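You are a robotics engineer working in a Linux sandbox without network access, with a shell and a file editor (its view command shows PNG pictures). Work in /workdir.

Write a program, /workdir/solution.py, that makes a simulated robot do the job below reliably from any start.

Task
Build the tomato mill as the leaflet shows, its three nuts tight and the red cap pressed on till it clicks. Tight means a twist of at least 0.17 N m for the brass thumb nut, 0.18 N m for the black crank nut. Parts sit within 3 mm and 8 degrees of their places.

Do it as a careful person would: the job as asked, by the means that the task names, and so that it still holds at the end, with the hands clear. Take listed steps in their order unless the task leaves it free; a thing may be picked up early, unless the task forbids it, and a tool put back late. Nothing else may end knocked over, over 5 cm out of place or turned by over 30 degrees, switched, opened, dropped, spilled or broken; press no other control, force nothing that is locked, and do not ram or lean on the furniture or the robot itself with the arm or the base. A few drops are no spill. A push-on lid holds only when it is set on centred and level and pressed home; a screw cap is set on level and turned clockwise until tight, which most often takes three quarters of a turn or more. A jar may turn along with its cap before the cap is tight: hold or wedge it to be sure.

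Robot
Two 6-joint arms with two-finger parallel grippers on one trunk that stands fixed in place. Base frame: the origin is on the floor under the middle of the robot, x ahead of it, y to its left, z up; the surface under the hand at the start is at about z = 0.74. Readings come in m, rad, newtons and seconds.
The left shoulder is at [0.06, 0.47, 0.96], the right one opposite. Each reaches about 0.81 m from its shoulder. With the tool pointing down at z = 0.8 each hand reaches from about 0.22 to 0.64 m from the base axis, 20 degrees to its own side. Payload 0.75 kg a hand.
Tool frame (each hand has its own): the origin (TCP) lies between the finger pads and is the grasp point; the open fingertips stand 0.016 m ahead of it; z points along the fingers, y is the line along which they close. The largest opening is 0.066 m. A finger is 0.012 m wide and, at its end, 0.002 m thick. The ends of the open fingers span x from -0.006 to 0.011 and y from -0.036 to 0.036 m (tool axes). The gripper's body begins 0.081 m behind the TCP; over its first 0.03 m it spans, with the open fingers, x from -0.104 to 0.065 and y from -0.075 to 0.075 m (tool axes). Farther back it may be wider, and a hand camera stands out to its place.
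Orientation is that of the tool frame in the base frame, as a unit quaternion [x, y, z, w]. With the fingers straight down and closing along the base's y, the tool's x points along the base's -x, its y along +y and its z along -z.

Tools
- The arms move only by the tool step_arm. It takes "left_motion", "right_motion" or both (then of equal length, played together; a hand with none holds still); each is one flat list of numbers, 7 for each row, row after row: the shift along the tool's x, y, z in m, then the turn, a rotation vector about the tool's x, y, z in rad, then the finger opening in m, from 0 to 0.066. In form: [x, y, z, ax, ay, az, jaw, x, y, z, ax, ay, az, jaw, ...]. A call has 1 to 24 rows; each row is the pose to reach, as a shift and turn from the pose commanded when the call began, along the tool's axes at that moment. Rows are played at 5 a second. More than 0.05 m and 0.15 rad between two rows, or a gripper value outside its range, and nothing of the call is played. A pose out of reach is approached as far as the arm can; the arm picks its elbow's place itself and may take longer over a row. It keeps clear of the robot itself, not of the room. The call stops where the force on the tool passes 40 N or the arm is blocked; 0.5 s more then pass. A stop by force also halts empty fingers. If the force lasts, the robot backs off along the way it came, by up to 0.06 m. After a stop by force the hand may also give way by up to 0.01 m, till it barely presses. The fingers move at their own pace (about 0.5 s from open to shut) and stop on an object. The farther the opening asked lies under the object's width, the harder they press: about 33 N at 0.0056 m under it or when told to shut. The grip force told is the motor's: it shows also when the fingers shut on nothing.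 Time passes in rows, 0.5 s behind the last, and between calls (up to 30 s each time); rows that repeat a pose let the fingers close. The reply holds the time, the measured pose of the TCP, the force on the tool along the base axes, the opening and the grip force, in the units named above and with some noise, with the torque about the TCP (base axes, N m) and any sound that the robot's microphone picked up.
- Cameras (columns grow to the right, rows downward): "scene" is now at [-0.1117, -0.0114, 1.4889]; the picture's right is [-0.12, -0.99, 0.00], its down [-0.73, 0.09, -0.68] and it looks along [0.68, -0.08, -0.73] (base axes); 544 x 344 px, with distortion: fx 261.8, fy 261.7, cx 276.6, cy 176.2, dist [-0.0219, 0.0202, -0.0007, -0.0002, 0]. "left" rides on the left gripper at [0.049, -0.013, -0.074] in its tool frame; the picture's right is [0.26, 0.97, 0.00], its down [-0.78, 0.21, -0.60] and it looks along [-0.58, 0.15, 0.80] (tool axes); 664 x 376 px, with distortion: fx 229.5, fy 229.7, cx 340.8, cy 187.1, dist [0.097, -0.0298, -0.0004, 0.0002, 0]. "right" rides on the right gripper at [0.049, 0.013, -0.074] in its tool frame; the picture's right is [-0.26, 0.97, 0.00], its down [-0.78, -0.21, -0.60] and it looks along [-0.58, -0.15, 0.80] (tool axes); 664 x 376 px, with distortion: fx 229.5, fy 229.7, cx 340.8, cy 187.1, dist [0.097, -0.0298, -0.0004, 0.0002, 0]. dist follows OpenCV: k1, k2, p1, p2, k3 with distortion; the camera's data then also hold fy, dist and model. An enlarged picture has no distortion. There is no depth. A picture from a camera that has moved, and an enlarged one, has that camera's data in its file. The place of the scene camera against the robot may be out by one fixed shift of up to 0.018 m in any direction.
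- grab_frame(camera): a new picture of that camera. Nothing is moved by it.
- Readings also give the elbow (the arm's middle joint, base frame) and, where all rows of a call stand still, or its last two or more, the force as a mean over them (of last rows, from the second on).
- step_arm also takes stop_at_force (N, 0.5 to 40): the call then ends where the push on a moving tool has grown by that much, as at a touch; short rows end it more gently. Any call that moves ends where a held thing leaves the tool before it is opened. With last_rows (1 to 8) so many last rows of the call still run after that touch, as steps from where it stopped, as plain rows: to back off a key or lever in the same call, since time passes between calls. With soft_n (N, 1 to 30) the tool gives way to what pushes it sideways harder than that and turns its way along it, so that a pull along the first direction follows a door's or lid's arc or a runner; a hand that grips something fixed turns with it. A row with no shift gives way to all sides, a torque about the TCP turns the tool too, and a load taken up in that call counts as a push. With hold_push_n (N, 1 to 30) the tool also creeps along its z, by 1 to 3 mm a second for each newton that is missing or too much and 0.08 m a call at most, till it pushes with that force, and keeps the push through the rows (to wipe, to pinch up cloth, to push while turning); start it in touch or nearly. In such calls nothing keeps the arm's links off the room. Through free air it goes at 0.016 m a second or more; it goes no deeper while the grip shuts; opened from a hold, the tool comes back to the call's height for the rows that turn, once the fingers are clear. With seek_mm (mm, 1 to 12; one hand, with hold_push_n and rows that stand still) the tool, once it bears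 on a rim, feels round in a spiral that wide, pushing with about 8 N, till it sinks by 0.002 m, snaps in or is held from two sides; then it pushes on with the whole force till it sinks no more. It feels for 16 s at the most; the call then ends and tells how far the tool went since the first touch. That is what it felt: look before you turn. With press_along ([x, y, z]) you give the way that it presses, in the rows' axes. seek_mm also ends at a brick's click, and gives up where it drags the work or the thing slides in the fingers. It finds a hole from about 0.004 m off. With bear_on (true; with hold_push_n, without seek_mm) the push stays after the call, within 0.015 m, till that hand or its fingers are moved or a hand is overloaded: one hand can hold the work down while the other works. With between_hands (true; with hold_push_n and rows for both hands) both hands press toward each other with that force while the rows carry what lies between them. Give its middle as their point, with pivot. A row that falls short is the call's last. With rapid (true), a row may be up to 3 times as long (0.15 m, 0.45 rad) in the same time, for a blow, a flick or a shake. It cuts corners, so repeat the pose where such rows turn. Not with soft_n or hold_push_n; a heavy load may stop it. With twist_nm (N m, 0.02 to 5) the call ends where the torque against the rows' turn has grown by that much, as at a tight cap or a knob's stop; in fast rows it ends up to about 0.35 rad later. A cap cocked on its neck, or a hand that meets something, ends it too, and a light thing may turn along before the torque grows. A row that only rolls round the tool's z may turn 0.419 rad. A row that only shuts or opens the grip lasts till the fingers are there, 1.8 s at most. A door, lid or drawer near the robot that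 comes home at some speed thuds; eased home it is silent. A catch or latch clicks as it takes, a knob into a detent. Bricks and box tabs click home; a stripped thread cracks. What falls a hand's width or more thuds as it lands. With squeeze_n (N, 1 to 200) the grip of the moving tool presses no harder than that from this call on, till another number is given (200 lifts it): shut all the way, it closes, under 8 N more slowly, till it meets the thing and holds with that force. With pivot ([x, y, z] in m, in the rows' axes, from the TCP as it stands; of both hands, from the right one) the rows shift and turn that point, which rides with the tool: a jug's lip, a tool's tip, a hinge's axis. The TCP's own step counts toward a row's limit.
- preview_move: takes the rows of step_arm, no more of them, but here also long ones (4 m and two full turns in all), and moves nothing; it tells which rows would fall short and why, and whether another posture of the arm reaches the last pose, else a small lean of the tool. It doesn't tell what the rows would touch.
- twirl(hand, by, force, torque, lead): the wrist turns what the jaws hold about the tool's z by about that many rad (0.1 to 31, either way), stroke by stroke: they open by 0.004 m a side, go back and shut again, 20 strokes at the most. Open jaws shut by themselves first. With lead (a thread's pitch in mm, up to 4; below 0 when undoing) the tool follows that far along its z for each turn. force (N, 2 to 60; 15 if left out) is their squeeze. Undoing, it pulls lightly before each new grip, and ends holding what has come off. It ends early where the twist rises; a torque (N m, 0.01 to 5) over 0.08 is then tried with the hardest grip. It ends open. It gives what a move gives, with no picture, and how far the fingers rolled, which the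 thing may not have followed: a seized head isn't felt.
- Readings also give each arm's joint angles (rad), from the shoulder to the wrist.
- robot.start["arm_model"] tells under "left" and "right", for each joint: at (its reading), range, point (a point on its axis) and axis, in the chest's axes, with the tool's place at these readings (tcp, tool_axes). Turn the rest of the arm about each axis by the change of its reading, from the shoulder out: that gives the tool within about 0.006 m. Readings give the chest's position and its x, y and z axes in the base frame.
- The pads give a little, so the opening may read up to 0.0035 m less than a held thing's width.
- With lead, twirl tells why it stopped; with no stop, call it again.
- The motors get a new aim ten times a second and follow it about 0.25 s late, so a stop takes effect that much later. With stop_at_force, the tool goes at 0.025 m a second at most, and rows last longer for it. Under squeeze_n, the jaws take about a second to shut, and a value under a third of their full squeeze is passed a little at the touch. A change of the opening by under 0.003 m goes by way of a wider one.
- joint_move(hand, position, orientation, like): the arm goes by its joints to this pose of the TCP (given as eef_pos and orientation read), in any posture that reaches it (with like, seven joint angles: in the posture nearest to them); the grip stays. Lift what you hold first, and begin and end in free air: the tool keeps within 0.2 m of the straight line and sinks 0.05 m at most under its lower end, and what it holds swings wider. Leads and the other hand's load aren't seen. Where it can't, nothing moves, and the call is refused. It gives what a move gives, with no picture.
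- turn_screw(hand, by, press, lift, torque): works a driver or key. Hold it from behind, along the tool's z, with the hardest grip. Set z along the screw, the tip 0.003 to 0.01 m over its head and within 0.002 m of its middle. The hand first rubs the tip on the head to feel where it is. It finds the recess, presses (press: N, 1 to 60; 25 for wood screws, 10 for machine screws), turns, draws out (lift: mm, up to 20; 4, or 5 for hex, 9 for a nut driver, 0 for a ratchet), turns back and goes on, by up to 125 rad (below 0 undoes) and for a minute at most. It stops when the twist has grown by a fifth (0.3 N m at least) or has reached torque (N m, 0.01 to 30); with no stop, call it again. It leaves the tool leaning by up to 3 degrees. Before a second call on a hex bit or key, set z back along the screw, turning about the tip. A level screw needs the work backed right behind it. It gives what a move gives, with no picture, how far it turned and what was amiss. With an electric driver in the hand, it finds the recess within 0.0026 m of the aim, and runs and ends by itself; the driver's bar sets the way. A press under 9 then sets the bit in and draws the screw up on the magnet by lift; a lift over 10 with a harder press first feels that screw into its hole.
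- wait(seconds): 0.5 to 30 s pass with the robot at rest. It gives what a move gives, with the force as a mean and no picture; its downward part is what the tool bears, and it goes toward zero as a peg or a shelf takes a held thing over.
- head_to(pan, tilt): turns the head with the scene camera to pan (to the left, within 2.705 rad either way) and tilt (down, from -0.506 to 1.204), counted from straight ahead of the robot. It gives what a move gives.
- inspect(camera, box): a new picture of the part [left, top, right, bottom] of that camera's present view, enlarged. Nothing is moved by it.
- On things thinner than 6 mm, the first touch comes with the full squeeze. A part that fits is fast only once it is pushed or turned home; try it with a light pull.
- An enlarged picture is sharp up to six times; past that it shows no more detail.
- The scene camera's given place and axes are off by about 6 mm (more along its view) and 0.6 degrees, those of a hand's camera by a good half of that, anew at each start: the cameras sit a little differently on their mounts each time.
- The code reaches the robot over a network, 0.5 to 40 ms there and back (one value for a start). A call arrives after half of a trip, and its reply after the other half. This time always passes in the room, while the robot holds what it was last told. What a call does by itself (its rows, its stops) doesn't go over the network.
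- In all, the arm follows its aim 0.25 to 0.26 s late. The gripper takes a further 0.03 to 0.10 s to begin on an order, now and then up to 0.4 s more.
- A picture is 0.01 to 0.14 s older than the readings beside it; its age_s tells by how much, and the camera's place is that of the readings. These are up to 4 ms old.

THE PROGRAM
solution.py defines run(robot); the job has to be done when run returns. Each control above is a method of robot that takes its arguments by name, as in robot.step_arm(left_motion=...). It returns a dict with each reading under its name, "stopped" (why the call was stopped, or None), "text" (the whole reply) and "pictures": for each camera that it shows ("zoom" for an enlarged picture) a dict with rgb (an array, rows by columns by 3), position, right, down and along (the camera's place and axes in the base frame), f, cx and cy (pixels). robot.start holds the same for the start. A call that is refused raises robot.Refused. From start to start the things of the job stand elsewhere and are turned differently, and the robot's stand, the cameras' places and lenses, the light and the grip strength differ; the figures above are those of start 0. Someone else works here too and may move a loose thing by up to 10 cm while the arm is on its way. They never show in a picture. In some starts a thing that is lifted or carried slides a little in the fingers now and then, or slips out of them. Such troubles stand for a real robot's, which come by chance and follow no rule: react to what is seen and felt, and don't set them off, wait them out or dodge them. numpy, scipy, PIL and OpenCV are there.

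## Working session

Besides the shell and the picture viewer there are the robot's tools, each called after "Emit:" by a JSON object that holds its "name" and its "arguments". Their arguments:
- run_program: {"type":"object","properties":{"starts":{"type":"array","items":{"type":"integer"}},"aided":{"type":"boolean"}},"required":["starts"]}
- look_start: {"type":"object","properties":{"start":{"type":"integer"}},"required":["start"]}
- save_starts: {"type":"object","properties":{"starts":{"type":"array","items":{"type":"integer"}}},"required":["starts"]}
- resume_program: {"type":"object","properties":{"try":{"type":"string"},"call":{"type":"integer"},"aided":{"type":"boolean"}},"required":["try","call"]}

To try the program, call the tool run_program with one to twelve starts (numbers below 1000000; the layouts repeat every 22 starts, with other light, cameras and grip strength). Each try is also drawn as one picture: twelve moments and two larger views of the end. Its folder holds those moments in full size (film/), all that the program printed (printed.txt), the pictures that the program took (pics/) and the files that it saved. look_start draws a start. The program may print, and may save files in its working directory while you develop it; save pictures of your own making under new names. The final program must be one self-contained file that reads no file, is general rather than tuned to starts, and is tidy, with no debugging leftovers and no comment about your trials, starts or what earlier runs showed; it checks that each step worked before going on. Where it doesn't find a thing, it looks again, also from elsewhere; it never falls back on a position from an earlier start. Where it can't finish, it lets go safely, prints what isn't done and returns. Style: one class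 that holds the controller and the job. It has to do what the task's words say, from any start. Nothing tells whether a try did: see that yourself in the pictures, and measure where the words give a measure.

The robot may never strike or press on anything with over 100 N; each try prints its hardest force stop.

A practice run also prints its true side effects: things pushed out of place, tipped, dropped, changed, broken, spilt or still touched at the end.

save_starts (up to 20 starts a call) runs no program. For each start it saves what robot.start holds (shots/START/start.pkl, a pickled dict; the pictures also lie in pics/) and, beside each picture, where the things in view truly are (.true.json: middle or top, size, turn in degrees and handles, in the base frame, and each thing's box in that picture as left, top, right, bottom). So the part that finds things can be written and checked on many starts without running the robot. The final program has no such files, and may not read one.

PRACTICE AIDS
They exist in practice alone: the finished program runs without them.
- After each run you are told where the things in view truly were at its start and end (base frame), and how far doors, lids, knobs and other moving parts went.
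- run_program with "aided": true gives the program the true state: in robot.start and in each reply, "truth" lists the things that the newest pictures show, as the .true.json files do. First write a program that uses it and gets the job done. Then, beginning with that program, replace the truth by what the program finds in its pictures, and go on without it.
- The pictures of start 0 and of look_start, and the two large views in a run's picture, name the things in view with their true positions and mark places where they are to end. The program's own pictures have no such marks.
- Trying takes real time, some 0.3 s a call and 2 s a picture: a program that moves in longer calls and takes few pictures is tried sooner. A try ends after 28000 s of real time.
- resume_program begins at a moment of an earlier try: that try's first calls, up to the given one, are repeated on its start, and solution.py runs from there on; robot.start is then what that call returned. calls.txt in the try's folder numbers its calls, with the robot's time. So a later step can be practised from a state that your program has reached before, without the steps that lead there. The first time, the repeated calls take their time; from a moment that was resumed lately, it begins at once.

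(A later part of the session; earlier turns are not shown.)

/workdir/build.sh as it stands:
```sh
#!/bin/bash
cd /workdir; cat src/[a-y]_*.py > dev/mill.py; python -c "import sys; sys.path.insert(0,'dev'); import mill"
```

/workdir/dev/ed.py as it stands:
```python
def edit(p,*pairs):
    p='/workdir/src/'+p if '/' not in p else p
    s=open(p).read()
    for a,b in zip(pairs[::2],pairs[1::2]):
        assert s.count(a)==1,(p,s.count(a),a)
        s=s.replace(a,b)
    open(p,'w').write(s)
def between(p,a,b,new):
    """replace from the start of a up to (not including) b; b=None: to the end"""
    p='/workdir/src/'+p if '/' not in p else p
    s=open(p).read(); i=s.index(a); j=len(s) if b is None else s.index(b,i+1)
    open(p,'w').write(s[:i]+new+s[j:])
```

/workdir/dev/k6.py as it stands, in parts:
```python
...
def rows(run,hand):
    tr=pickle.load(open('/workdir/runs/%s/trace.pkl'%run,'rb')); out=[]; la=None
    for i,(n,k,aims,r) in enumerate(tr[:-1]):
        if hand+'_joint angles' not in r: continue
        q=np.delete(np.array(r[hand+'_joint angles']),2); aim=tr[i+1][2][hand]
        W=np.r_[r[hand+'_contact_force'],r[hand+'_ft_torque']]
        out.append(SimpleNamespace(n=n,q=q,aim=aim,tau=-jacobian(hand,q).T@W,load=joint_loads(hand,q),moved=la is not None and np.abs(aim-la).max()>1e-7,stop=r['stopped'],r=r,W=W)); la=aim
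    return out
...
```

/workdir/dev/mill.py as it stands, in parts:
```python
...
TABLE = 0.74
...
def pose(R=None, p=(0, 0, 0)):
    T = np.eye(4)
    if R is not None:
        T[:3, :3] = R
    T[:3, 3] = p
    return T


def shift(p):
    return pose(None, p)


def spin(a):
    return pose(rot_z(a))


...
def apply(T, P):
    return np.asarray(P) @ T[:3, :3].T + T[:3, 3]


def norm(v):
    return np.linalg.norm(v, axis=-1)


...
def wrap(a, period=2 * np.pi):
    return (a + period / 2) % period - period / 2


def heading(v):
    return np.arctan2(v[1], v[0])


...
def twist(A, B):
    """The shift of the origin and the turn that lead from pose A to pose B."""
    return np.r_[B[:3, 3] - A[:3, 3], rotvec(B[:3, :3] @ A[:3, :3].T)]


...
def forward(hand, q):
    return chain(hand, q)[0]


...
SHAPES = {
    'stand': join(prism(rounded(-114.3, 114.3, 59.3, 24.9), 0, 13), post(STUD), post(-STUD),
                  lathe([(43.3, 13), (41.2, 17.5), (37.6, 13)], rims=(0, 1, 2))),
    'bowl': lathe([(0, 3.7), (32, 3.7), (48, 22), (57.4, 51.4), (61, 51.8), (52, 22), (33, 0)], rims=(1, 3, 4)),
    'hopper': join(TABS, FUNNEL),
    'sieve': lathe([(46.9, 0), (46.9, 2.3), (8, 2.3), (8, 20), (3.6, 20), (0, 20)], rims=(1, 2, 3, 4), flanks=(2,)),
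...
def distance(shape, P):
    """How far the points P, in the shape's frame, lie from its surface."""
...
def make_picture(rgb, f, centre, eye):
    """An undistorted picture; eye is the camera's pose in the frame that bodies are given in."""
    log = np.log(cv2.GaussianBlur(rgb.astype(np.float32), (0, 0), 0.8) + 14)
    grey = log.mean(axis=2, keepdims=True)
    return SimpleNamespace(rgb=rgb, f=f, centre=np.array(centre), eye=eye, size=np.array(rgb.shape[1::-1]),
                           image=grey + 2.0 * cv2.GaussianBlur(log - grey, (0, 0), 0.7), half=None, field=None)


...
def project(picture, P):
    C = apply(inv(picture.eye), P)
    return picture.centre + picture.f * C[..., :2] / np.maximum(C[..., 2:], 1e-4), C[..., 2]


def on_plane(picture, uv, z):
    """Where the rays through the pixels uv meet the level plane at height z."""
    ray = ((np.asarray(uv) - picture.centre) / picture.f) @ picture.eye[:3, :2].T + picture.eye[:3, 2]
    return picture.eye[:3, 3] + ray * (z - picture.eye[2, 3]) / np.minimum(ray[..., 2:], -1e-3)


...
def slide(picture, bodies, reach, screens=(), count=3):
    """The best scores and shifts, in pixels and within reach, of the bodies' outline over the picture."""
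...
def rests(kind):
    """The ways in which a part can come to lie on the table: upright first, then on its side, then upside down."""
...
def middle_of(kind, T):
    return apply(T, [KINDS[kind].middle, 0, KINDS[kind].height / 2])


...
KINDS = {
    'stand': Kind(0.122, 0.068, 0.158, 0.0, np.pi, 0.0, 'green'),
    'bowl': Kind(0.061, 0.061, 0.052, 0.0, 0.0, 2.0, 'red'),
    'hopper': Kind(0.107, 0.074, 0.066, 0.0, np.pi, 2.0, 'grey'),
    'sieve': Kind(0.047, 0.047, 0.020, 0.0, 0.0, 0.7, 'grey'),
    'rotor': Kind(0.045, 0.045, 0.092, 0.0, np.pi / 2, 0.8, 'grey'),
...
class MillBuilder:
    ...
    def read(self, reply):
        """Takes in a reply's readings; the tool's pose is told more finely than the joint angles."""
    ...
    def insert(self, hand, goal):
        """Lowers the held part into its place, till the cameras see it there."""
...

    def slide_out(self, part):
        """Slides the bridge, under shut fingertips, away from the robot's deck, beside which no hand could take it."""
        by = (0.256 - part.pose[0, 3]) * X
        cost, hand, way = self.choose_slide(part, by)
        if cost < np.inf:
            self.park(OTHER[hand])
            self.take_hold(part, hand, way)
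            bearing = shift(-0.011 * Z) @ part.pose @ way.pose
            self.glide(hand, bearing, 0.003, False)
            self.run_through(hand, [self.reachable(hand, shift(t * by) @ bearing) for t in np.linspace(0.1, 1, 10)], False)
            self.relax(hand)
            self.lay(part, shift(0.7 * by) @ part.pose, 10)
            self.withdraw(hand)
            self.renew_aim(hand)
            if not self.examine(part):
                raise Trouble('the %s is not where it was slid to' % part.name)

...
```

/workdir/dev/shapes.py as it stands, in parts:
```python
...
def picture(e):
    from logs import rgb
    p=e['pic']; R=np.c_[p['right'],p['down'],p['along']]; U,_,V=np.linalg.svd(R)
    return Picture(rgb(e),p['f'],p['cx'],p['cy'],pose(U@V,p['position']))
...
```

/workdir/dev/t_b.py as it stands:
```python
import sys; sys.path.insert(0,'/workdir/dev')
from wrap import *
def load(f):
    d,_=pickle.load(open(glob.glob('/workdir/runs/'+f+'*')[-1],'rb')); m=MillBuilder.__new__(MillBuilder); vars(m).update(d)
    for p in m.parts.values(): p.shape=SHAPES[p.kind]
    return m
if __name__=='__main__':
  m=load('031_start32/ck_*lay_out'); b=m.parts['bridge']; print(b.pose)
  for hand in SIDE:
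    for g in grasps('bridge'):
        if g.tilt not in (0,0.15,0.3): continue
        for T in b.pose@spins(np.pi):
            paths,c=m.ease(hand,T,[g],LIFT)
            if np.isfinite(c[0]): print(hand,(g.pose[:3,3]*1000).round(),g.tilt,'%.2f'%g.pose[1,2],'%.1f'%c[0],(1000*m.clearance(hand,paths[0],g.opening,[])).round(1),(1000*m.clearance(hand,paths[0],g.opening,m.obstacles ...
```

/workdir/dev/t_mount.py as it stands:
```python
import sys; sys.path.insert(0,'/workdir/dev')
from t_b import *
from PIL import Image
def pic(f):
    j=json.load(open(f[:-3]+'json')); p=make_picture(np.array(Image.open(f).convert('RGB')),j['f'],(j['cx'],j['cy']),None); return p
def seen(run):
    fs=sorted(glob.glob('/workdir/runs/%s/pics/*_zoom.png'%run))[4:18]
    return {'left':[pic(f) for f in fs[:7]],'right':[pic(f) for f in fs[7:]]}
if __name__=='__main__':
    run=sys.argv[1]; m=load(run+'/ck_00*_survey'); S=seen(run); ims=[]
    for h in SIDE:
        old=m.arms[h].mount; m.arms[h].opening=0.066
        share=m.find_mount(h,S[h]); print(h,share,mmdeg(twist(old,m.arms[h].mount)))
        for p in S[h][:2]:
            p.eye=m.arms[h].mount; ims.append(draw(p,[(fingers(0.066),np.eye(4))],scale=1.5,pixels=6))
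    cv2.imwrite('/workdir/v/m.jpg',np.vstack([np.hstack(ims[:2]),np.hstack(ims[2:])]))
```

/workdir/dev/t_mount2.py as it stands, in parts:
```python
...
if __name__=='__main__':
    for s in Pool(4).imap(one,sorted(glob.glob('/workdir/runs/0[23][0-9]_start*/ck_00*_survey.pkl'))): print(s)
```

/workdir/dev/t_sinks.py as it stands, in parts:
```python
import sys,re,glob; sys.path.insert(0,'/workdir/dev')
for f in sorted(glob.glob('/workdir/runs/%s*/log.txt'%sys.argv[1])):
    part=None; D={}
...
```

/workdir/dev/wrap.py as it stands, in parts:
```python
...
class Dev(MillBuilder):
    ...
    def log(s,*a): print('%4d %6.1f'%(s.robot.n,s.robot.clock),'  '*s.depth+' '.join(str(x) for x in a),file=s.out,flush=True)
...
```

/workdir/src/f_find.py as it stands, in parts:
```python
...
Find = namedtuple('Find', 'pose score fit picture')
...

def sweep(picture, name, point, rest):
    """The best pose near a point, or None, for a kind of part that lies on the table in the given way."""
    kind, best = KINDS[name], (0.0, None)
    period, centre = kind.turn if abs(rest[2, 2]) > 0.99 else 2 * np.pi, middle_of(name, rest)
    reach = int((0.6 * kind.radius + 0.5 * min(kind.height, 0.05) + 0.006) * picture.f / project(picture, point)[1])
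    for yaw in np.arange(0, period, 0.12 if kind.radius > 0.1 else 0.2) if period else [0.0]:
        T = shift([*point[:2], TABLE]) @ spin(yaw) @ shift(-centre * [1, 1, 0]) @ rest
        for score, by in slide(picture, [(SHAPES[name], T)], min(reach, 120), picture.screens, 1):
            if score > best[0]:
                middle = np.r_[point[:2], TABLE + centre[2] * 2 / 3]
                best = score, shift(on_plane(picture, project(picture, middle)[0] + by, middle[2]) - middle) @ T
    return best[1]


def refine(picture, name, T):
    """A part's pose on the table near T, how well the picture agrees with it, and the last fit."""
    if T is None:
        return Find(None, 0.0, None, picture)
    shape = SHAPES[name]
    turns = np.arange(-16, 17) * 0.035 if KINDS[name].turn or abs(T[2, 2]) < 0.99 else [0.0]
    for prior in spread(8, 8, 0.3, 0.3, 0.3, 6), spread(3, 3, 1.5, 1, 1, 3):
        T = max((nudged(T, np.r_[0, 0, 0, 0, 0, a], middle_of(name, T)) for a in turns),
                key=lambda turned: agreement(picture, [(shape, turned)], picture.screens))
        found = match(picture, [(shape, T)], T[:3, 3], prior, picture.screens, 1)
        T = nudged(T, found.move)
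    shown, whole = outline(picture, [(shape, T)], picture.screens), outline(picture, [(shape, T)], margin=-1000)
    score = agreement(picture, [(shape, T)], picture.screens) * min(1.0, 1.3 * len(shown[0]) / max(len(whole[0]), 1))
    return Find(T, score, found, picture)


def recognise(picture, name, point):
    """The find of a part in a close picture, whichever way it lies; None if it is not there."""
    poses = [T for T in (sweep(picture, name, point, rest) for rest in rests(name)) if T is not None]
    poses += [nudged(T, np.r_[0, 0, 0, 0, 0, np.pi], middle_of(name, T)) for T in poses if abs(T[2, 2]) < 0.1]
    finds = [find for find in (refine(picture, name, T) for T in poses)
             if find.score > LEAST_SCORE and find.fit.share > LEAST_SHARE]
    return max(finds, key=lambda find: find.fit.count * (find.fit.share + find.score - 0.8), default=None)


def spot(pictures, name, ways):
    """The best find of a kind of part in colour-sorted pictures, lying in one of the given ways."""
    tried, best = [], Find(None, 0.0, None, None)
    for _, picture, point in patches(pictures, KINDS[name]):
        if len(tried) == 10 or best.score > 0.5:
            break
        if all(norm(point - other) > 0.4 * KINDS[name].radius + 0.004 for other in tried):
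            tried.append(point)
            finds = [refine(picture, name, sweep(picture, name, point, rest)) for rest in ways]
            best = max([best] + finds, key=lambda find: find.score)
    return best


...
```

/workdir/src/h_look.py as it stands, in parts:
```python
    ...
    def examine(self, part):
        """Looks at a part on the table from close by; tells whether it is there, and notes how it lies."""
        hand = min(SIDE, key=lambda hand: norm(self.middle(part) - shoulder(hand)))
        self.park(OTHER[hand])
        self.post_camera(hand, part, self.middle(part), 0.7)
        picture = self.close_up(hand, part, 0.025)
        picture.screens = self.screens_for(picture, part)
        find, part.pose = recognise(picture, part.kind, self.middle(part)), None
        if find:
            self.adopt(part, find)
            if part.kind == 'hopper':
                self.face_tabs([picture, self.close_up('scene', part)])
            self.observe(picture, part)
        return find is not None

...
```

View /workdir/v/m.jpg

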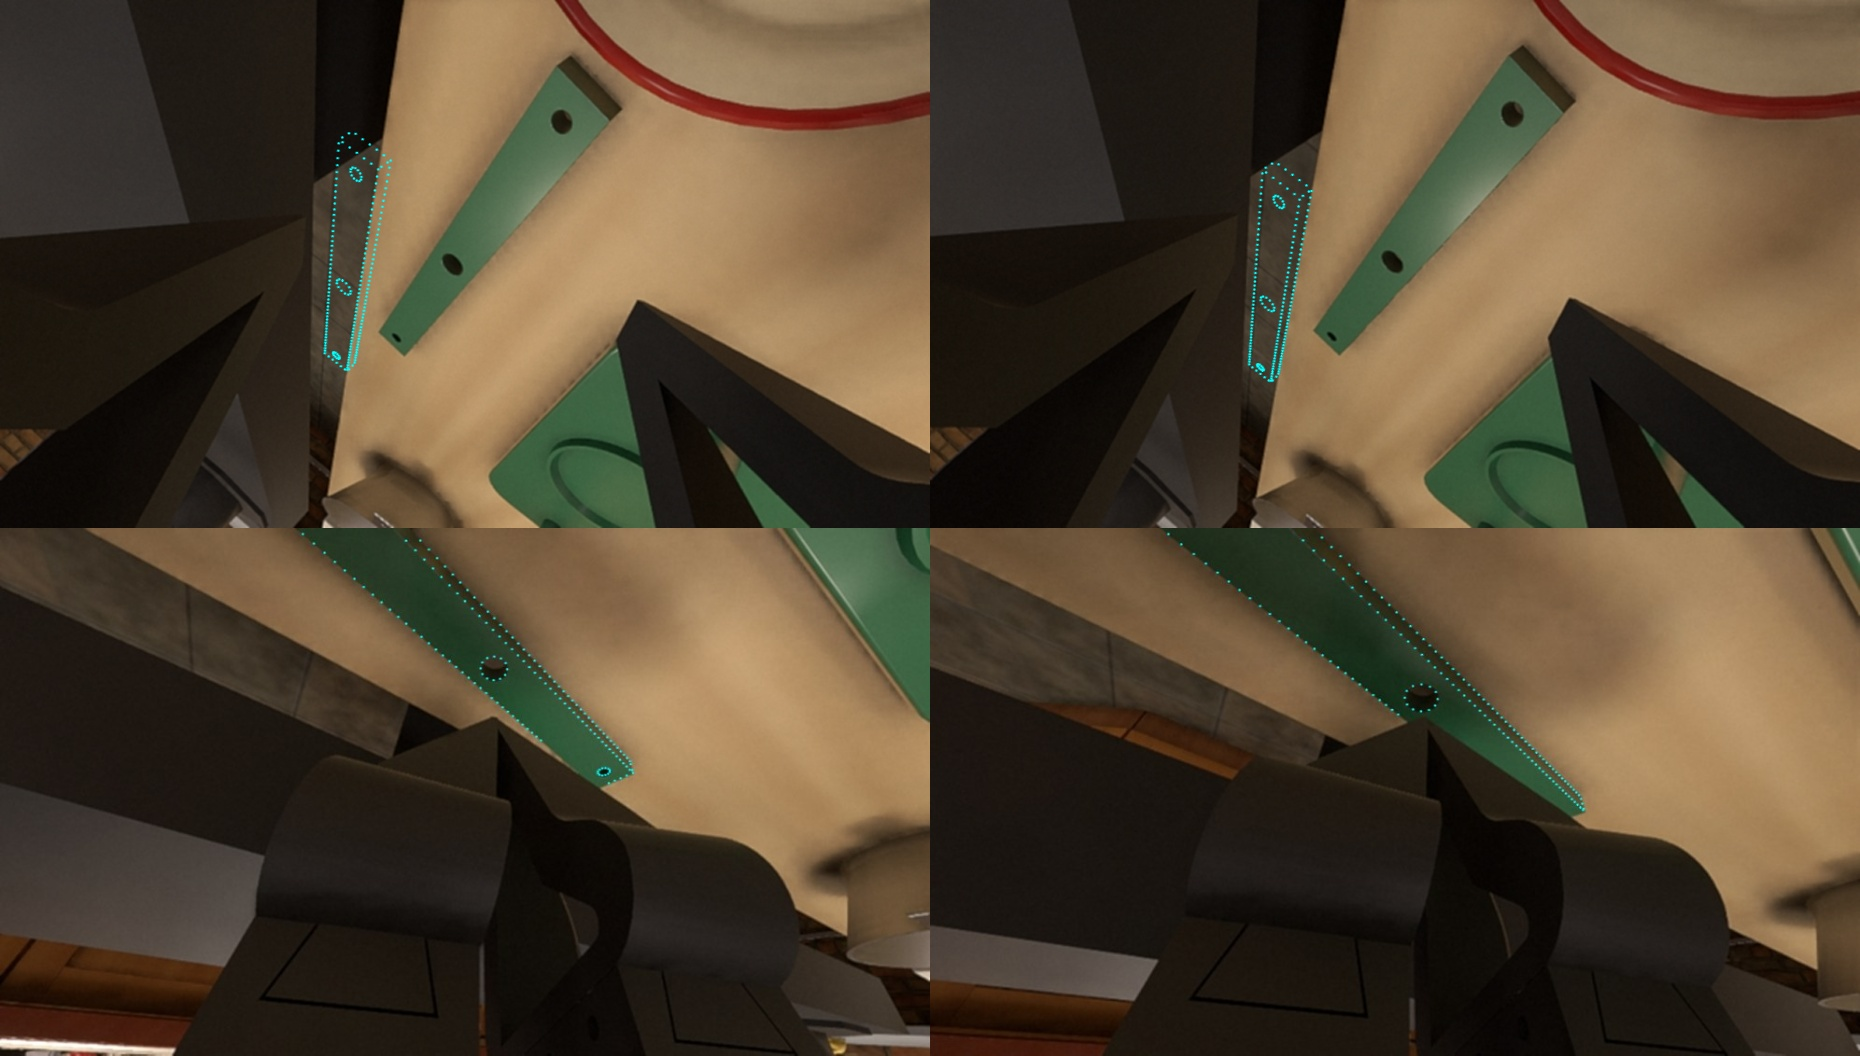

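```bash
cd /workdir; python - <<'E'
import sys; sys.path.insert(0,'dev')
from ed import *
between('src/f_find.py','def sweep(picture, name, point, rest):','def refine(picture, name, T):','''def sweep(picture, name, point, rest, count):
    """The likeliest poses near a point for a kind of part that lies on the table in the given way."""
    kind, found = KINDS[name], []
    period, centre = kind.turn if abs(rest[2, 2]) > 0.99 else 2 * np.pi, middle_of(name, rest)
    reach = int((0.6 * kind.radius + 0.5 * min(kind.height, 0.05) + 0.006) * picture.f / project(picture, point)[1])
    middle = np.r_[point[:2], TABLE + centre[2] * 2 / 3]
    for yaw in np.arange(0, period, 0.07 if kind.radius > 0.1 else 0.2) if period else [0.0]:
        T = shift([*point[:2], TABLE]) @ spin(yaw) @ shift(-centre * [1, 1, 0]) @ rest
        for score, by in slide(picture, [(SHAPES[name], T)], min(reach, 120), picture.screens, 1):
            found.append((score, shift(on_plane(picture, project(picture, middle)[0] + by, middle[2]) - middle) @ T))
    poses = []
    for _, T in sorted(found, key=lambda pair: -pair[0]):
        if all(norm(twist(T, other) * [30, 30, 0, 0, 0, 2]) > 1 for other in poses):
            poses.append(T)
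    return poses[:count]


''')
edit('src/f_find.py','''    if T is None:
        return Find(None, 0.0, None, picture)
''','','''def recognise(picture, name, point):
    """The find of a part in a close picture, whichever way it lies; None if it is not there."""
    poses = [T for T in (sweep(picture, name, point, rest) for rest in rests(name)) if T is not None]
''','''def recognise(picture, name, guess):
    """The find of a part in a close picture, near a pose but whichever way it lies; None if it is not there."""
    poses = [T for rest in rests(name) for T in sweep(picture, name, middle_of(name, guess), rest, 2)] + [guess]
''','''            finds = [refine(picture, name, sweep(picture, name, point, rest)) for rest in ways]
''','''            finds = [refine(picture, name, T) for rest in ways for T in sweep(picture, name, point, rest, 2)]
''')
edit('src/h_look.py','recognise(picture, part.kind, self.middle(part))','recognise(picture, part.kind, part.pose)')
E
./build.sh; cd dev; python - <<'E'
from t_mount import *
for n in (105,117,124,131):
    d,name,point=pickle.load(open('/workdir/runs/036_start60/ex_%04d.pkl'%n,'rb'))
    p=make_picture(d['rgb'],d['f'],d['centre'],d['eye']); p.screens=d['screens']
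    for T in sweep(p,name,point,np.eye(4),3):
        f=refine(p,name,T); print(n,'%.2f'%f.score,f.pose[:3,3]*1000,np.degrees(heading(f.pose[:3,0])))
import re
for f in sorted(glob.glob('/workdir/runs/0[23][0-9]_start*/ck_00*_survey.pkl')):
    run=f.split('/')[3]; d,_=pickle.load(open(f,'rb')); T=d['parts']['bridge'].pose
    if T is None or T[0,3]>0.29: continue
    L=open('/workdir/runs/'+run+'/log.txt').read().split('\n'); i=[k for k,l in enumerate(L) if 'pick bridge' in l or 'slide_out' in l]
    s=[re.sub(r'\s+',' ',l[12:])[:60] for l in L[i[0]:i[0]+9] if 'settle' in l or 'pick' in l or 'slide' in l or 'bridge*' in l and 'see' in l or 'SYNC' in l] if i else ''
    print(run,(T[:2,3]*1000).round(),round(np.degrees(wrap(heading(T[:3,0])-np.pi/2,np.pi))),s[:1],s[3:])
E
```

```text
105 0.80 [246.96  95.56 739.18] 79.62088894537224
105 0.33 [184.71 -14.59 739.56] 89.98219691745341
105 0.47 [221.58  95.51 739.32] 79.63269992672899
117 0.81 [247.35  96.2  739.87] 79.67099761023186
117 0.29 [179.89  16.75 742.23] 90.68325878157934
117 0.44 [219.39  82.07 739.98] 79.70315259219689
124 0.80 [247.46  95.27 739.87] 79.63599956565108
124 0.31 [177.22 -22.42 737.16] 90.5888979725811
124 0.48 [222.11  95.78 739.75] 79.58956791483392
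131 0.80 [247.82  95.2  739.9 ] 79.62821146645062
131 0.31 [178.05  -0.1  737.96] 89.88042708322352
131 0.31 [177.85  70.53 738.17] 91.22114657230735
021_start18 [262.  31.] -10 [' pick bridge left G(tilt -0.20)'] [' see l bridge*0 1.00/160 ']
022_start12 [243. -52.] -7 [' pick bridge right G(tilt 0.00)'] []
022_start18 [262.  31.] -10 [' pick bridge left G(tilt -0.20)'] []
022_start6 [260. -94.] -10 [' pick bridge left G(tilt 0.90)'] []
023_start12 [243. -52.] -7 [' pick bridge right G(tilt 0.00)'] [' see r bridge*0 0.95/132 0 -0.6 -0.3 -0.4 -1.3 -0.6', ' see r bridge*0 0.93/135 ']
023_start6 [260. -94.] -10 [' pick bridge left G(tilt 0.45)'] [' see l bridge*1 0.96/314 -0.2 -4.6 -1.8 0.5 -2 0.1', ' see l bridge*0 0.96/299 0 1 0.3 -0.6 -0.1 -0.2']
027_start28 [261. -94.] -10 [' pick bridge left G(tilt 0.30)'] [' settle 1 [-0.4 -0.3 0.3 -0. 0.4 0. ]', ' see l bridge*0 0.96/239 -0 0.7 0.1 -0.3 0.9 0', ' see l bridge*0 0.94/232 ']
027_start34 [241. -54.] -7 [' pick bridge right G(tilt 0.00)'] [' settle 1 [ 0.5 -0.1 1.6 0. 0.2 -0.2]', ' see r bridge*0 0.94/181 -0.3 -0.7 0.1 0.8 0.3 -0.1', ' see r bridge*0 0.95/182 ']
027_start38 [242. 103.] -10 [' pick bridge right G(tilt 0.15)'] [' settle 0 [ 0.3 0.6 0.3 0.1 -0. 0.1]', ' see r bridge*0 0.96/152 ', ' see r bridge*0 0.95/152 ']
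028_start28 [261. -94.] -10 [' pick bridge left G(tilt 0.30)'] [' settle 0 [-0.5 -0.6 1.2 -0.1 0. 0.2]', ' see l bridge*0 0.97/302 ', ' see l bridge*1 1.00/298 -0.1 -0.2 -3.7 0.8 0 0.1']
028_start38 [242. 103.] -10 [' pick bridge right G(tilt 0.15)'] [' settle 0 [ 0.7 0.5 0.4 0.2 -0.1 -0.1]', ' see r bridge*0 0.95/153 0.1 0.1 0.2 0.8 -0.2 -0.2', ' see r bridge*0 0.94/151 ']
029_start34 [241. -55.] -7  
030_start34 [241. -55.] -7  
031_start29 [254. -91.] -14 [' pick bridge right G(tilt -0.20)'] [' settle 0 [ 0.1 0.4 0.1 -0.2 0.1 0. ]', ' see r bridge*0 0.95/162 -0 -0.7 -0.1 -1.6 -0.7 -0.4', ' see r bridge*0 0.95/162 -0.3 0.1 -2.2 -1 -1.2 -0.2']
031_start30 [289. 115.] 14 [' pick bridge right G(tilt -0.20)'] [' settle 3 [ 0. 0.2 -0.7 0.2 0.2 -0.1]', ' see r bridge*0 0.94/146 -0.2 0.5 0.4 0.7 1.3 -0.3', ' see r bridge*1 0.94/139 0 0 -3.7 -4.9 0.6 0']
031_start32 [275. -19.] 3 [' pick bridge left G(tilt 0.30)'] []
031_start33 [ 287. -147.] 0 [' pick bridge left G(tilt 0.60)'] [' settle 0 [ 0.7 0.1 0.3 -0. 0.2 0.3]', ' see l bridge*0 0.98/332 ', ' see l bridge*0 0.96/331 ']
036_start20 [243.  47.] -2 [' pick bridge left G(tilt 0.00)'] [' SYNC refused', ' settle 8 [-0.1 0.4 7.7 0.2 -0.1 -0.1]', ' see l bridge*2 0.96/216 -0.1 -3.8 -9.4 -20.6 1.5 -0.2']
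036_start21 [277. 210.] -29 [' pick bridge left G(tilt 0.15)'] [' settle 1 [ 0.3 -0.2 -0.6 -0.3 0.2 0.1]', ' see l bridge*0 0.95/229 ']
036_start40 [263.  30.] -10 [' pick bridge right G(tilt 0.15)'] [' settle 2 [-0. -0.2 -0.9 0.1 0. -0.1]', ' see r bridge*0 1.00/169 -0.3 -0.7 1.6 -0.4 0.6 -0.1']
036_start50 [257. -95.] -10 [' pick bridge left G(tilt 0.90)'] [' settle 1 [ 0.3 -0.5 0.5 -0.4 -0.2 0.4]', ' see l bridge*0 0.92/310 -0.5 1.7 1.3 -0 1 -0.6']
036_start54 [276. -20.] 3 [' pick bridge left G(tilt 0.30)'] [' settle 0 [-0.4 -0.1 -0.2 -0.1 0. -0.1]', ' see l bridge*0 0.94/179 ', ' see l bridge*0 0.93/183 ']
036_start56 [242. -55.] -7 [' pick bridge right G(tilt 0.00)'] [' settle 1 [-0.6 0.4 1.5 0. 0.2 0.2]', ' see r bridge*0 0.94/216 ']
036_start60 [240. 102.] -10 ['slide_out bridge'] [' settle 1 [-0.6 0.1 -0.3 0.1 0. -0.2]']
```

```bash
cd /workdir/dev; cat > t_deck.py <<'E'
from t_mount import *
def gap(hand,q,opening):
    finger = FINGER_BALLS + [0, opening / 2, 0, 0]
    B=np.vstack([finger, finger * [1, -1, 1, 1], BODY_BALLS]); P=apply(forward(hand,q),B[:,:3]); g=distance(DECK,P)-B[:,3]; i=g.argmin()
    return g[i]*1000,(B[i]*1000).round(),(P[i]*1000).round()
for f in sorted(glob.glob('/workdir/runs/0[23][0-9]_start*/trace.pkl')):
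    tr=pickle.load(open(f,'rb')); rows=[]
    for i,(n,k,aims,r) in enumerate(tr[:-1]):
        for h in SIDE:
            if r[h+'_eef_pos'][0]<0.33 and r[h+'_eef_pos'][2]<0.85:
                q=np.delete(np.array(r[h+'_joint angles']),2); aim=tr[i+1][2][h]
                g=gap(h,q,r[h+'_opening']); ga=gap(h,aim,r[h+'_opening'])
                if min(g[0],ga[0])<24: rows.append((n,h[0],'q %.1f aim %.1f'%(g[0],ga[0]),g[1],g[2],((aim-q)*1000).round()))
    if rows:
        print(f.split('/')[3])
        for r in (rows if '036_start20' in f or 'start32' in f else sorted(rows,key=lambda r:float(r[2].split()[1]))[:2])[:12]: print('   ',*r)
E
python t_deck.py
```

```text
022_start0
    209 l q -2.9 aim -26.2 [   0.    0. -135.   42.] [211. -20. 872.] [ 64. -28.  21.   8. -12.   2.]
    210 l q -2.2 aim -2.0 [   0.    0. -135.   42.] [210. -19. 873.] [-1. -2.  5. -4.  4.  3.]
022_start12
    56 r q 7.0 aim 4.6 [ 11.  44. -68.  15.] [197. -32. 849.] [ 1. -1. 13.  8. -6. -3.]
    54 r q 7.2 aim 4.6 [ 11.  44. -68.  15.] [197. -32. 850.] [ 1.  1. 13.  8. -3. -3.]
022_start18
    432 l q 18.3 aim 16.0 [  6.  61. -97.  16.] [209.  89. 854.] [ 5. -8.  6.  7. -6.  0.]
    431 l q 18.7 aim 16.0 [  6.  61. -97.  16.] [210.  90. 854.] [ 5. -8.  6. 14. -6. -2.]
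022_start6
    289 r q 3.9 aim 2.9 [  6.  61. -97.  16.] [193.   4. 853.] [ 6. -5. -3. 15.  4. -4.]
    290 r q 4.0 aim 3.2 [  6.  61. -97.  16.] [193.   4. 853.] [ 6. -6. -1. 16. -1. -2.]
023_start1
    236 l q 13.5 aim 22.6 [ 46.  16. -90.  23.] [212.  -4. 861.] [-22.   9. -23. -22. -44. -16.]
    233 l q 13.6 aim 5.1 [ 46.  16. -90.  23.] [212.   1. 859.] [ 49.   4. -17.  14.  -3. -15.]
023_start12
    56 r q 7.4 aim 6.3 [ 11.  44. -68.  15.] [197. -33. 841.] [ -3.   0.  17.   9. -11.   1.]
    57 r q 7.6 aim 7.7 [ 11.  44. -68.  15.] [198. -34. 840.] [ -6.  -6.  17.  11. -10.  -1.]
023_start6
    546 r q 5.5 aim 4.8 [-21.  61. -97.  16.] [ 189. -134.  854.] [  0.   4.  -1.  24.  -2. -19.]
    547 r q 5.5 aim 7.6 [-21.  61. -97.  16.] [ 188. -134.  855.] [  1.  -5.  -1.  17.   0. -14.]
027_start28
    322 l q 3.0 aim 5.2 [ 46.  16. -90.  23.] [201.  17. 850.] [ -2. -15.  -8.  -0.   3.  -4.]
    323 l q 3.6 aim 7.2 [ 46.  16. -90.  23.] [202.  16. 850.] [-5. -6. -8. -3. -1. -1.]
027_start34
    75 r q 9.4 aim 11.6 [ 11.  44. -68.  15.] [199. -35. 841.] [ -1. -10.  -9.  -0.  -2.  -3.]
    76 r q 9.9 aim 9.1 [-21.  61. -97.  16.] [190.  -2. 859.] [ 5. -8.  2.  0. -6. -1.]
027_start38
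    140 r q 7.0 aim 8.1 [-21.  61. -97.  16.] [198. 123. 848.] [  3. -14.  -2.   7.  -6.  -4.]
    139 r q 7.1 aim 8.1 [-21.  61. -97.  16.] [198. 123. 847.] [  3. -14.  -3.   9.  -4.  -4.]
028_start22
    1137 r q 22.5 aim 26.9 [-21.  61. -97.  16.] [ 213. -164.  870.] [  0. -17.  -6.  -3.  -6.  -3.]
    1135 r q 22.7 aim 26.9 [-21.  61. -97.  16.] [ 214. -165.  869.] [  0. -17.  -6.   8.  -2.  -6.]
028_start27
    290 r q 14.6 aim 17.2 [-21.  61. -97.  16.] [ 193. -162.  864.] [-3. -7. -2.  3. -0.  0.]
    289 r q 15.0 aim 17.2 [-21.  61. -97.  16.] [ 193. -161.  864.] [-3. -7.  0. -3. -0.  0.]
028_start28
    583 r q 3.4 aim 10.0 [ 46.  16. -90.  23.] [201.  66. 855.] [ -0. -12. -15.  -0.   3.  -7.]
    584 r q 5.5 aim 9.3 [ 46.  16. -90.  23.] [204.  68. 845.] [ -4. -12. -15.  -2.  -2.  -4.]
028_start34
    175 l q 19.6 aim 24.7 [  6. -61. -97.  16.] [210.  27. 869.] [ 1. -8. -8. -3. -2. -6.]
    176 l q 19.8 aim 29.0 [  6. -61. -97.  16.] [210.  27. 869.] [  0. -19.  -8.  -3.  -3.  -3.]
028_start38
    134 r q 7.4 aim 9.7 [-21.  61. -97.  16.] [198. 124. 851.] [  4.  -8. -10.   4.   0.  -2.]
    133 r q 7.5 aim 9.7 [-21.  61. -97.  16.] [198. 124. 851.] [  4.  -8. -10.   4.   0.  -4.]
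030_start34
    227 r q 12.0 aim 14.5 [  6. -61. -97.  16.] [203. -95. 836.] [ -5. -10.   0.  -3.   2.  -3.]
    230 r q 13.0 aim 18.5 [   0.    0. -200.   42.] [227. -10. 888.] [-5. -9. -5. -5.  2. -4.]
031_start17
    647 r q 2.0 aim 3.6 [ 46. -16. -90.  23.] [ 200. -136.  847.] [-2. -5. -2. -7. -1.  4.]
    646 r q 2.6 aim 3.6 [ 46. -16. -90.  23.] [ 201. -135.  848.] [-2. -5.  0.  0. -2.  1.]
031_start24
    531 l q 10.9 aim 16.1 [  6.  61. -97.  16.] [202. 110. 856.] [ -2. -20.  -9.  -2.   3.  -2.]
    530 l q 11.4 aim 11.9 [  6.  61. -97.  16.] [202. 110. 856.] [  2. -10.  -4.   3.  -1. -13.]
031_start26
    112 r q 15.8 aim 17.6 [ 46.  16. -90.  23.] [ 214. -158.  860.] [ -1. -10.  -3.  -1.  -4.  -5.]
    956 r q 16.1 aim 20.6 [-21.  61. -97.  16.] [ 207. -170.  865.] [  3. -10. -11.   3.   0.  -7.]
031_start29
    77 r q 7.6 aim 8.6 [  6.  61. -97.  16.] [199. -33. 848.] [ -2. -13.   4.  -1.  -5.  -4.]
    78 r q 7.6 aim 8.6 [  6.  61. -97.  16.] [199. -33. 848.] [ -2. -13.   4.  -1.  -5.  -4.]
031_start32
    74 l q 19.8 aim 28.1 [  6. -61. -97.  16.] [206.  -7. 869.] [  6. -11. -12.  -1.  -5.  -3.]
    76 l q 19.7 aim 32.6 [  6. -61. -97.  16.] [206.  -7. 869.] [  1. -22.  -7.   1.  -2.  -3.]
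    77 l q 19.7 aim 32.6 [  6. -61. -97.  16.] [206.  -7. 869.] [  1. -22.  -7.   1.  -2.  -3.]
    78 l q 19.7 aim 32.6 [  6. -61. -97.  16.] [206.  -7. 869.] [  1. -22.  -7.   1.  -2.  -3.]
031_start33
    640 l q 19.0 aim 23.2 [  6.  61. -97.  16.] [210.  93. 867.] [  1. -11.  -7.  -2.  -3.  -7.]
    641 l q 19.5 aim 21.7 [  6.  61. -97.  16.] [210.  93. 855.] [  1. -11. -12.  -0.  -1.  -9.]
031_start35
    207 l q 42.0 aim 23.1 [-21. -61. -97.  16.] [233.  11. 873.] [ 80. -22. -38.  21.  20.   3.]
    206 l q 45.6 aim 22.8 [-21. -61. -97.  16.] [237.  18. 874.] [ 78. -24. -33.  26.  14.  -2.]
034_start32
    74 l q 19.7 aim 28.0 [  6. -61. -97.  16.] [206.  -7. 869.] [  6. -12. -10.   1.  -5.  -5.]
    76 l q 19.7 aim 32.5 [  6. -61. -97.  16.] [206.  -7. 869.] [  1. -23.  -6.   2.  -1.  -4.]
    77 l q 19.1 aim 32.5 [  6. -61. -97.  16.] [206.  -7. 868.] [  1. -23.  -8.   2.   3.  -4.]
    78 l q 19.1 aim 32.5 [  6. -61. -97.  16.] [206.  -7. 868.] [  1. -23.  -8.   2.   3.  -4.]
    93 l q 19.9 aim 22.6 [-13.  18. -50.  12.] [207.   7. 862.] [  6.  -9. -17.  -1.   1.  -7.]
    94 l q 20.5 aim 22.6 [-13.  18. -50.  12.] [207.   6. 862.] [  6. -10. -13.   2.  -1.  -7.]
    97 l q 5.8 aim 4.3 [-16.  23. -68.  15.] [196.   4. 847.] [ 5. -8. -4.  0. -2. -5.]
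    99 l q 3.3 aim 3.0 [-16.  23. -68.  15.] [193.   4. 837.] [  3. -12.  -6.   3.  -4.  -1.]
    100 l q 3.7 aim -1.1 [-16.  23. -68.  15.] [194.   3. 837.] [  9.   4.  14.   9. -31.  -2.]
    101 l q 3.7 aim -2.7 [-16.  23. -68.  15.] [194.   3. 837.] [ 11.   7.  16.  10. -32.  -1.]
    102 l q 3.7 aim -4.2 [-16.  23. -68.  15.] [194.   3. 837.] [ 14.  10.  19.  13. -35.  -1.]
    103 l q 3.2 aim -5.7 [-16.  23. -68.  15.] [193.   4. 836.] [ 16.  10.  22.  15. -43.  -1.]
035_start32
    74 l q 19.4 aim 28.0 [  6. -61. -97.  16.] [206.  -6. 868.] [  6. -11. -12.   3.  -5.  -8.]
    76 l q 19.5 aim 32.3 [  6. -61. -97.  16.] [206.  -6. 868.] [  1. -23.  -7.   1.  -7.  -3.]
    77 l q 18.9 aim 32.3 [  6. -61. -97.  16.] [206.  -6. 868.] [  1. -23.  -9.   1.   2.  -3.]
    78 l q 18.9 aim 32.3 [  6. -61. -97.  16.] [206.  -6. 868.] [  1. -23.  -9.   1.   3.  -3.]
    100 l q 21.1 aim 23.6 [ -42.    0. -102.   26.] [222.  34. 878.] [ 4. -8. -5.  3.  2. -6.]
    101 l q 21.3 aim 23.6 [ -42.    0. -102.   26.] [222.  34. 878.] [ 4. -8. -5.  3.  6. -4.]
    102 l q 19.7 aim 23.2 [ -62.    0. -102.   26.] [204.  30. 879.] [ -5.   2. -19.   6.  -4.  -7.]
036_start20
    91 l q 15.1 aim 18.2 [-13. -39. -50.  12.] [196.   7. 860.] [ 1. -7.  1. -2. -5. -6.]
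    92 l q 14.1 aim 18.2 [-13. -39. -50.  12.] [196.   7. 859.] [ 1. -9.  1. -0. -3. -6.]
    95 l q 1.7 aim 4.5 [-16. -44. -68.  15.] [192.   5. 839.] [ -5. -12.  -3.   1.   5.  -4.]
    97 l q 2.1 aim 3.1 [-16. -44. -68.  15.] [192.   5. 833.] [ 0. -8. -8.  4. -3. -6.]
    98 l q 1.8 aim 4.2 [-16. -44. -68.  15.] [192.   5. 831.] [ -6.  13.  -2.   7. -19.  -9.]
    99 l q 1.5 aim 3.4 [-16. -44. -68.  15.] [191.   5. 828.] [ -2.  11.  -8.   2. -23.  -4.]
    100 l q 1.5 aim 2.4 [-16. -44. -68.  15.] [191.   5. 828.] [ -1.  14.  -9.   1. -26.  -3.]
    101 l q 1.5 aim 0.9 [-16. -44. -68.  15.] [191.   5. 828.] [ -1.  17.  -9.  -0. -29.  -2.]
    103 l q 1.5 aim -0.5 [-16. -44. -68.  15.] [191.   5. 828.] [ -2.  20.  -9.  -0. -32.  -1.]
    104 l q 1.4 aim -1.9 [-16. -44. -68.  15.] [191.   6. 827.] [ -2.  20.  -8.  -1. -35.  -0.]
    105 l q 1.4 aim -3.3 [-16. -44. -68.  15.] [191.   6. 827.] [ -2.  24.  -9.  -1. -37.   1.]
    106 l q 2.3 aim -4.7 [-16. -44. -68.  15.] [192.   6. 827.] [ -0.  26.  -9.   0. -40.   1.]
036_start21
    1112 l q 12.8 aim 19.1 [  6. -61. -97.  16.] [ 204. -112.  852.] [  0. -25.  -6.  -3.  -5.   4.]
    1109 l q 12.9 aim 24.5 [  6. -61. -97.  16.] [ 203. -107.  862.] [  0.  -8. -23.   1.   1.  -4.]
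036_start40
    459 r q 8.7 aim 24.8 [  6.  61. -97.  16.] [199.  85. 858.] [ -1. -24.  -9.   1.  -5.   1.]
    457 r q 8.9 aim 25.9 [  6.  61. -97.  16.] [200.  85. 858.] [  1. -23. -13.  -0.  -3.  -3.]
036_start44
    1002 r q 23.8 aim 26.6 [-21.  61. -97.  16.] [ 215. -177.  870.] [  1.  -5. -14.   9.   4. -10.]
036_start50
    100 l q 16.8 aim 17.8 [-21. -61. -97.  16.] [208.  23. 841.] [  4.  -6. -16.   3.  -0.  -2.]
    102 l q 17.7 aim 19.3 [-21. -61. -97.  16.] [209.  22. 839.] [ 0. -9. -7.  3.  2. -1.]
036_start54
    78 l q 13.6 aim 14.6 [-21. -61. -97.  16.] [205. -37. 854.] [  3. -10. -14.   3.  -5.   2.]
    77 l q 13.8 aim 14.6 [-21. -61. -97.  16.] [205. -37. 854.] [  4. -10. -17.  -4.   1.   2.]
036_start56
    78 r q 8.2 aim 10.9 [ 11.  44. -68.  15.] [198. -35. 829.] [-2. -5. -7. -5. -6.  4.]
    77 r q 8.3 aim 11.3 [ 11.  44. -68.  15.] [198. -36. 829.] [-5. -7. -1.  0. -7. -3.]
036_start57
    208 l q 46.4 aim 21.8 [-21. -61. -97.  16.] [237.  18. 873.] [ 81. -21. -35.  25.  19.  -2.]
036_start60
    98 l q 21.6 aim 30.2 [ -62.    0. -102.   26.] [218.  84. 881.] [ -1. -17.  -7.   4.  -1.  -5.]
    96 l q 21.9 aim 18.3 [ -62.    0. -102.   26.] [209.  89. 881.] [ -3.  12.  -7.   4. -14.  -7.]
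```

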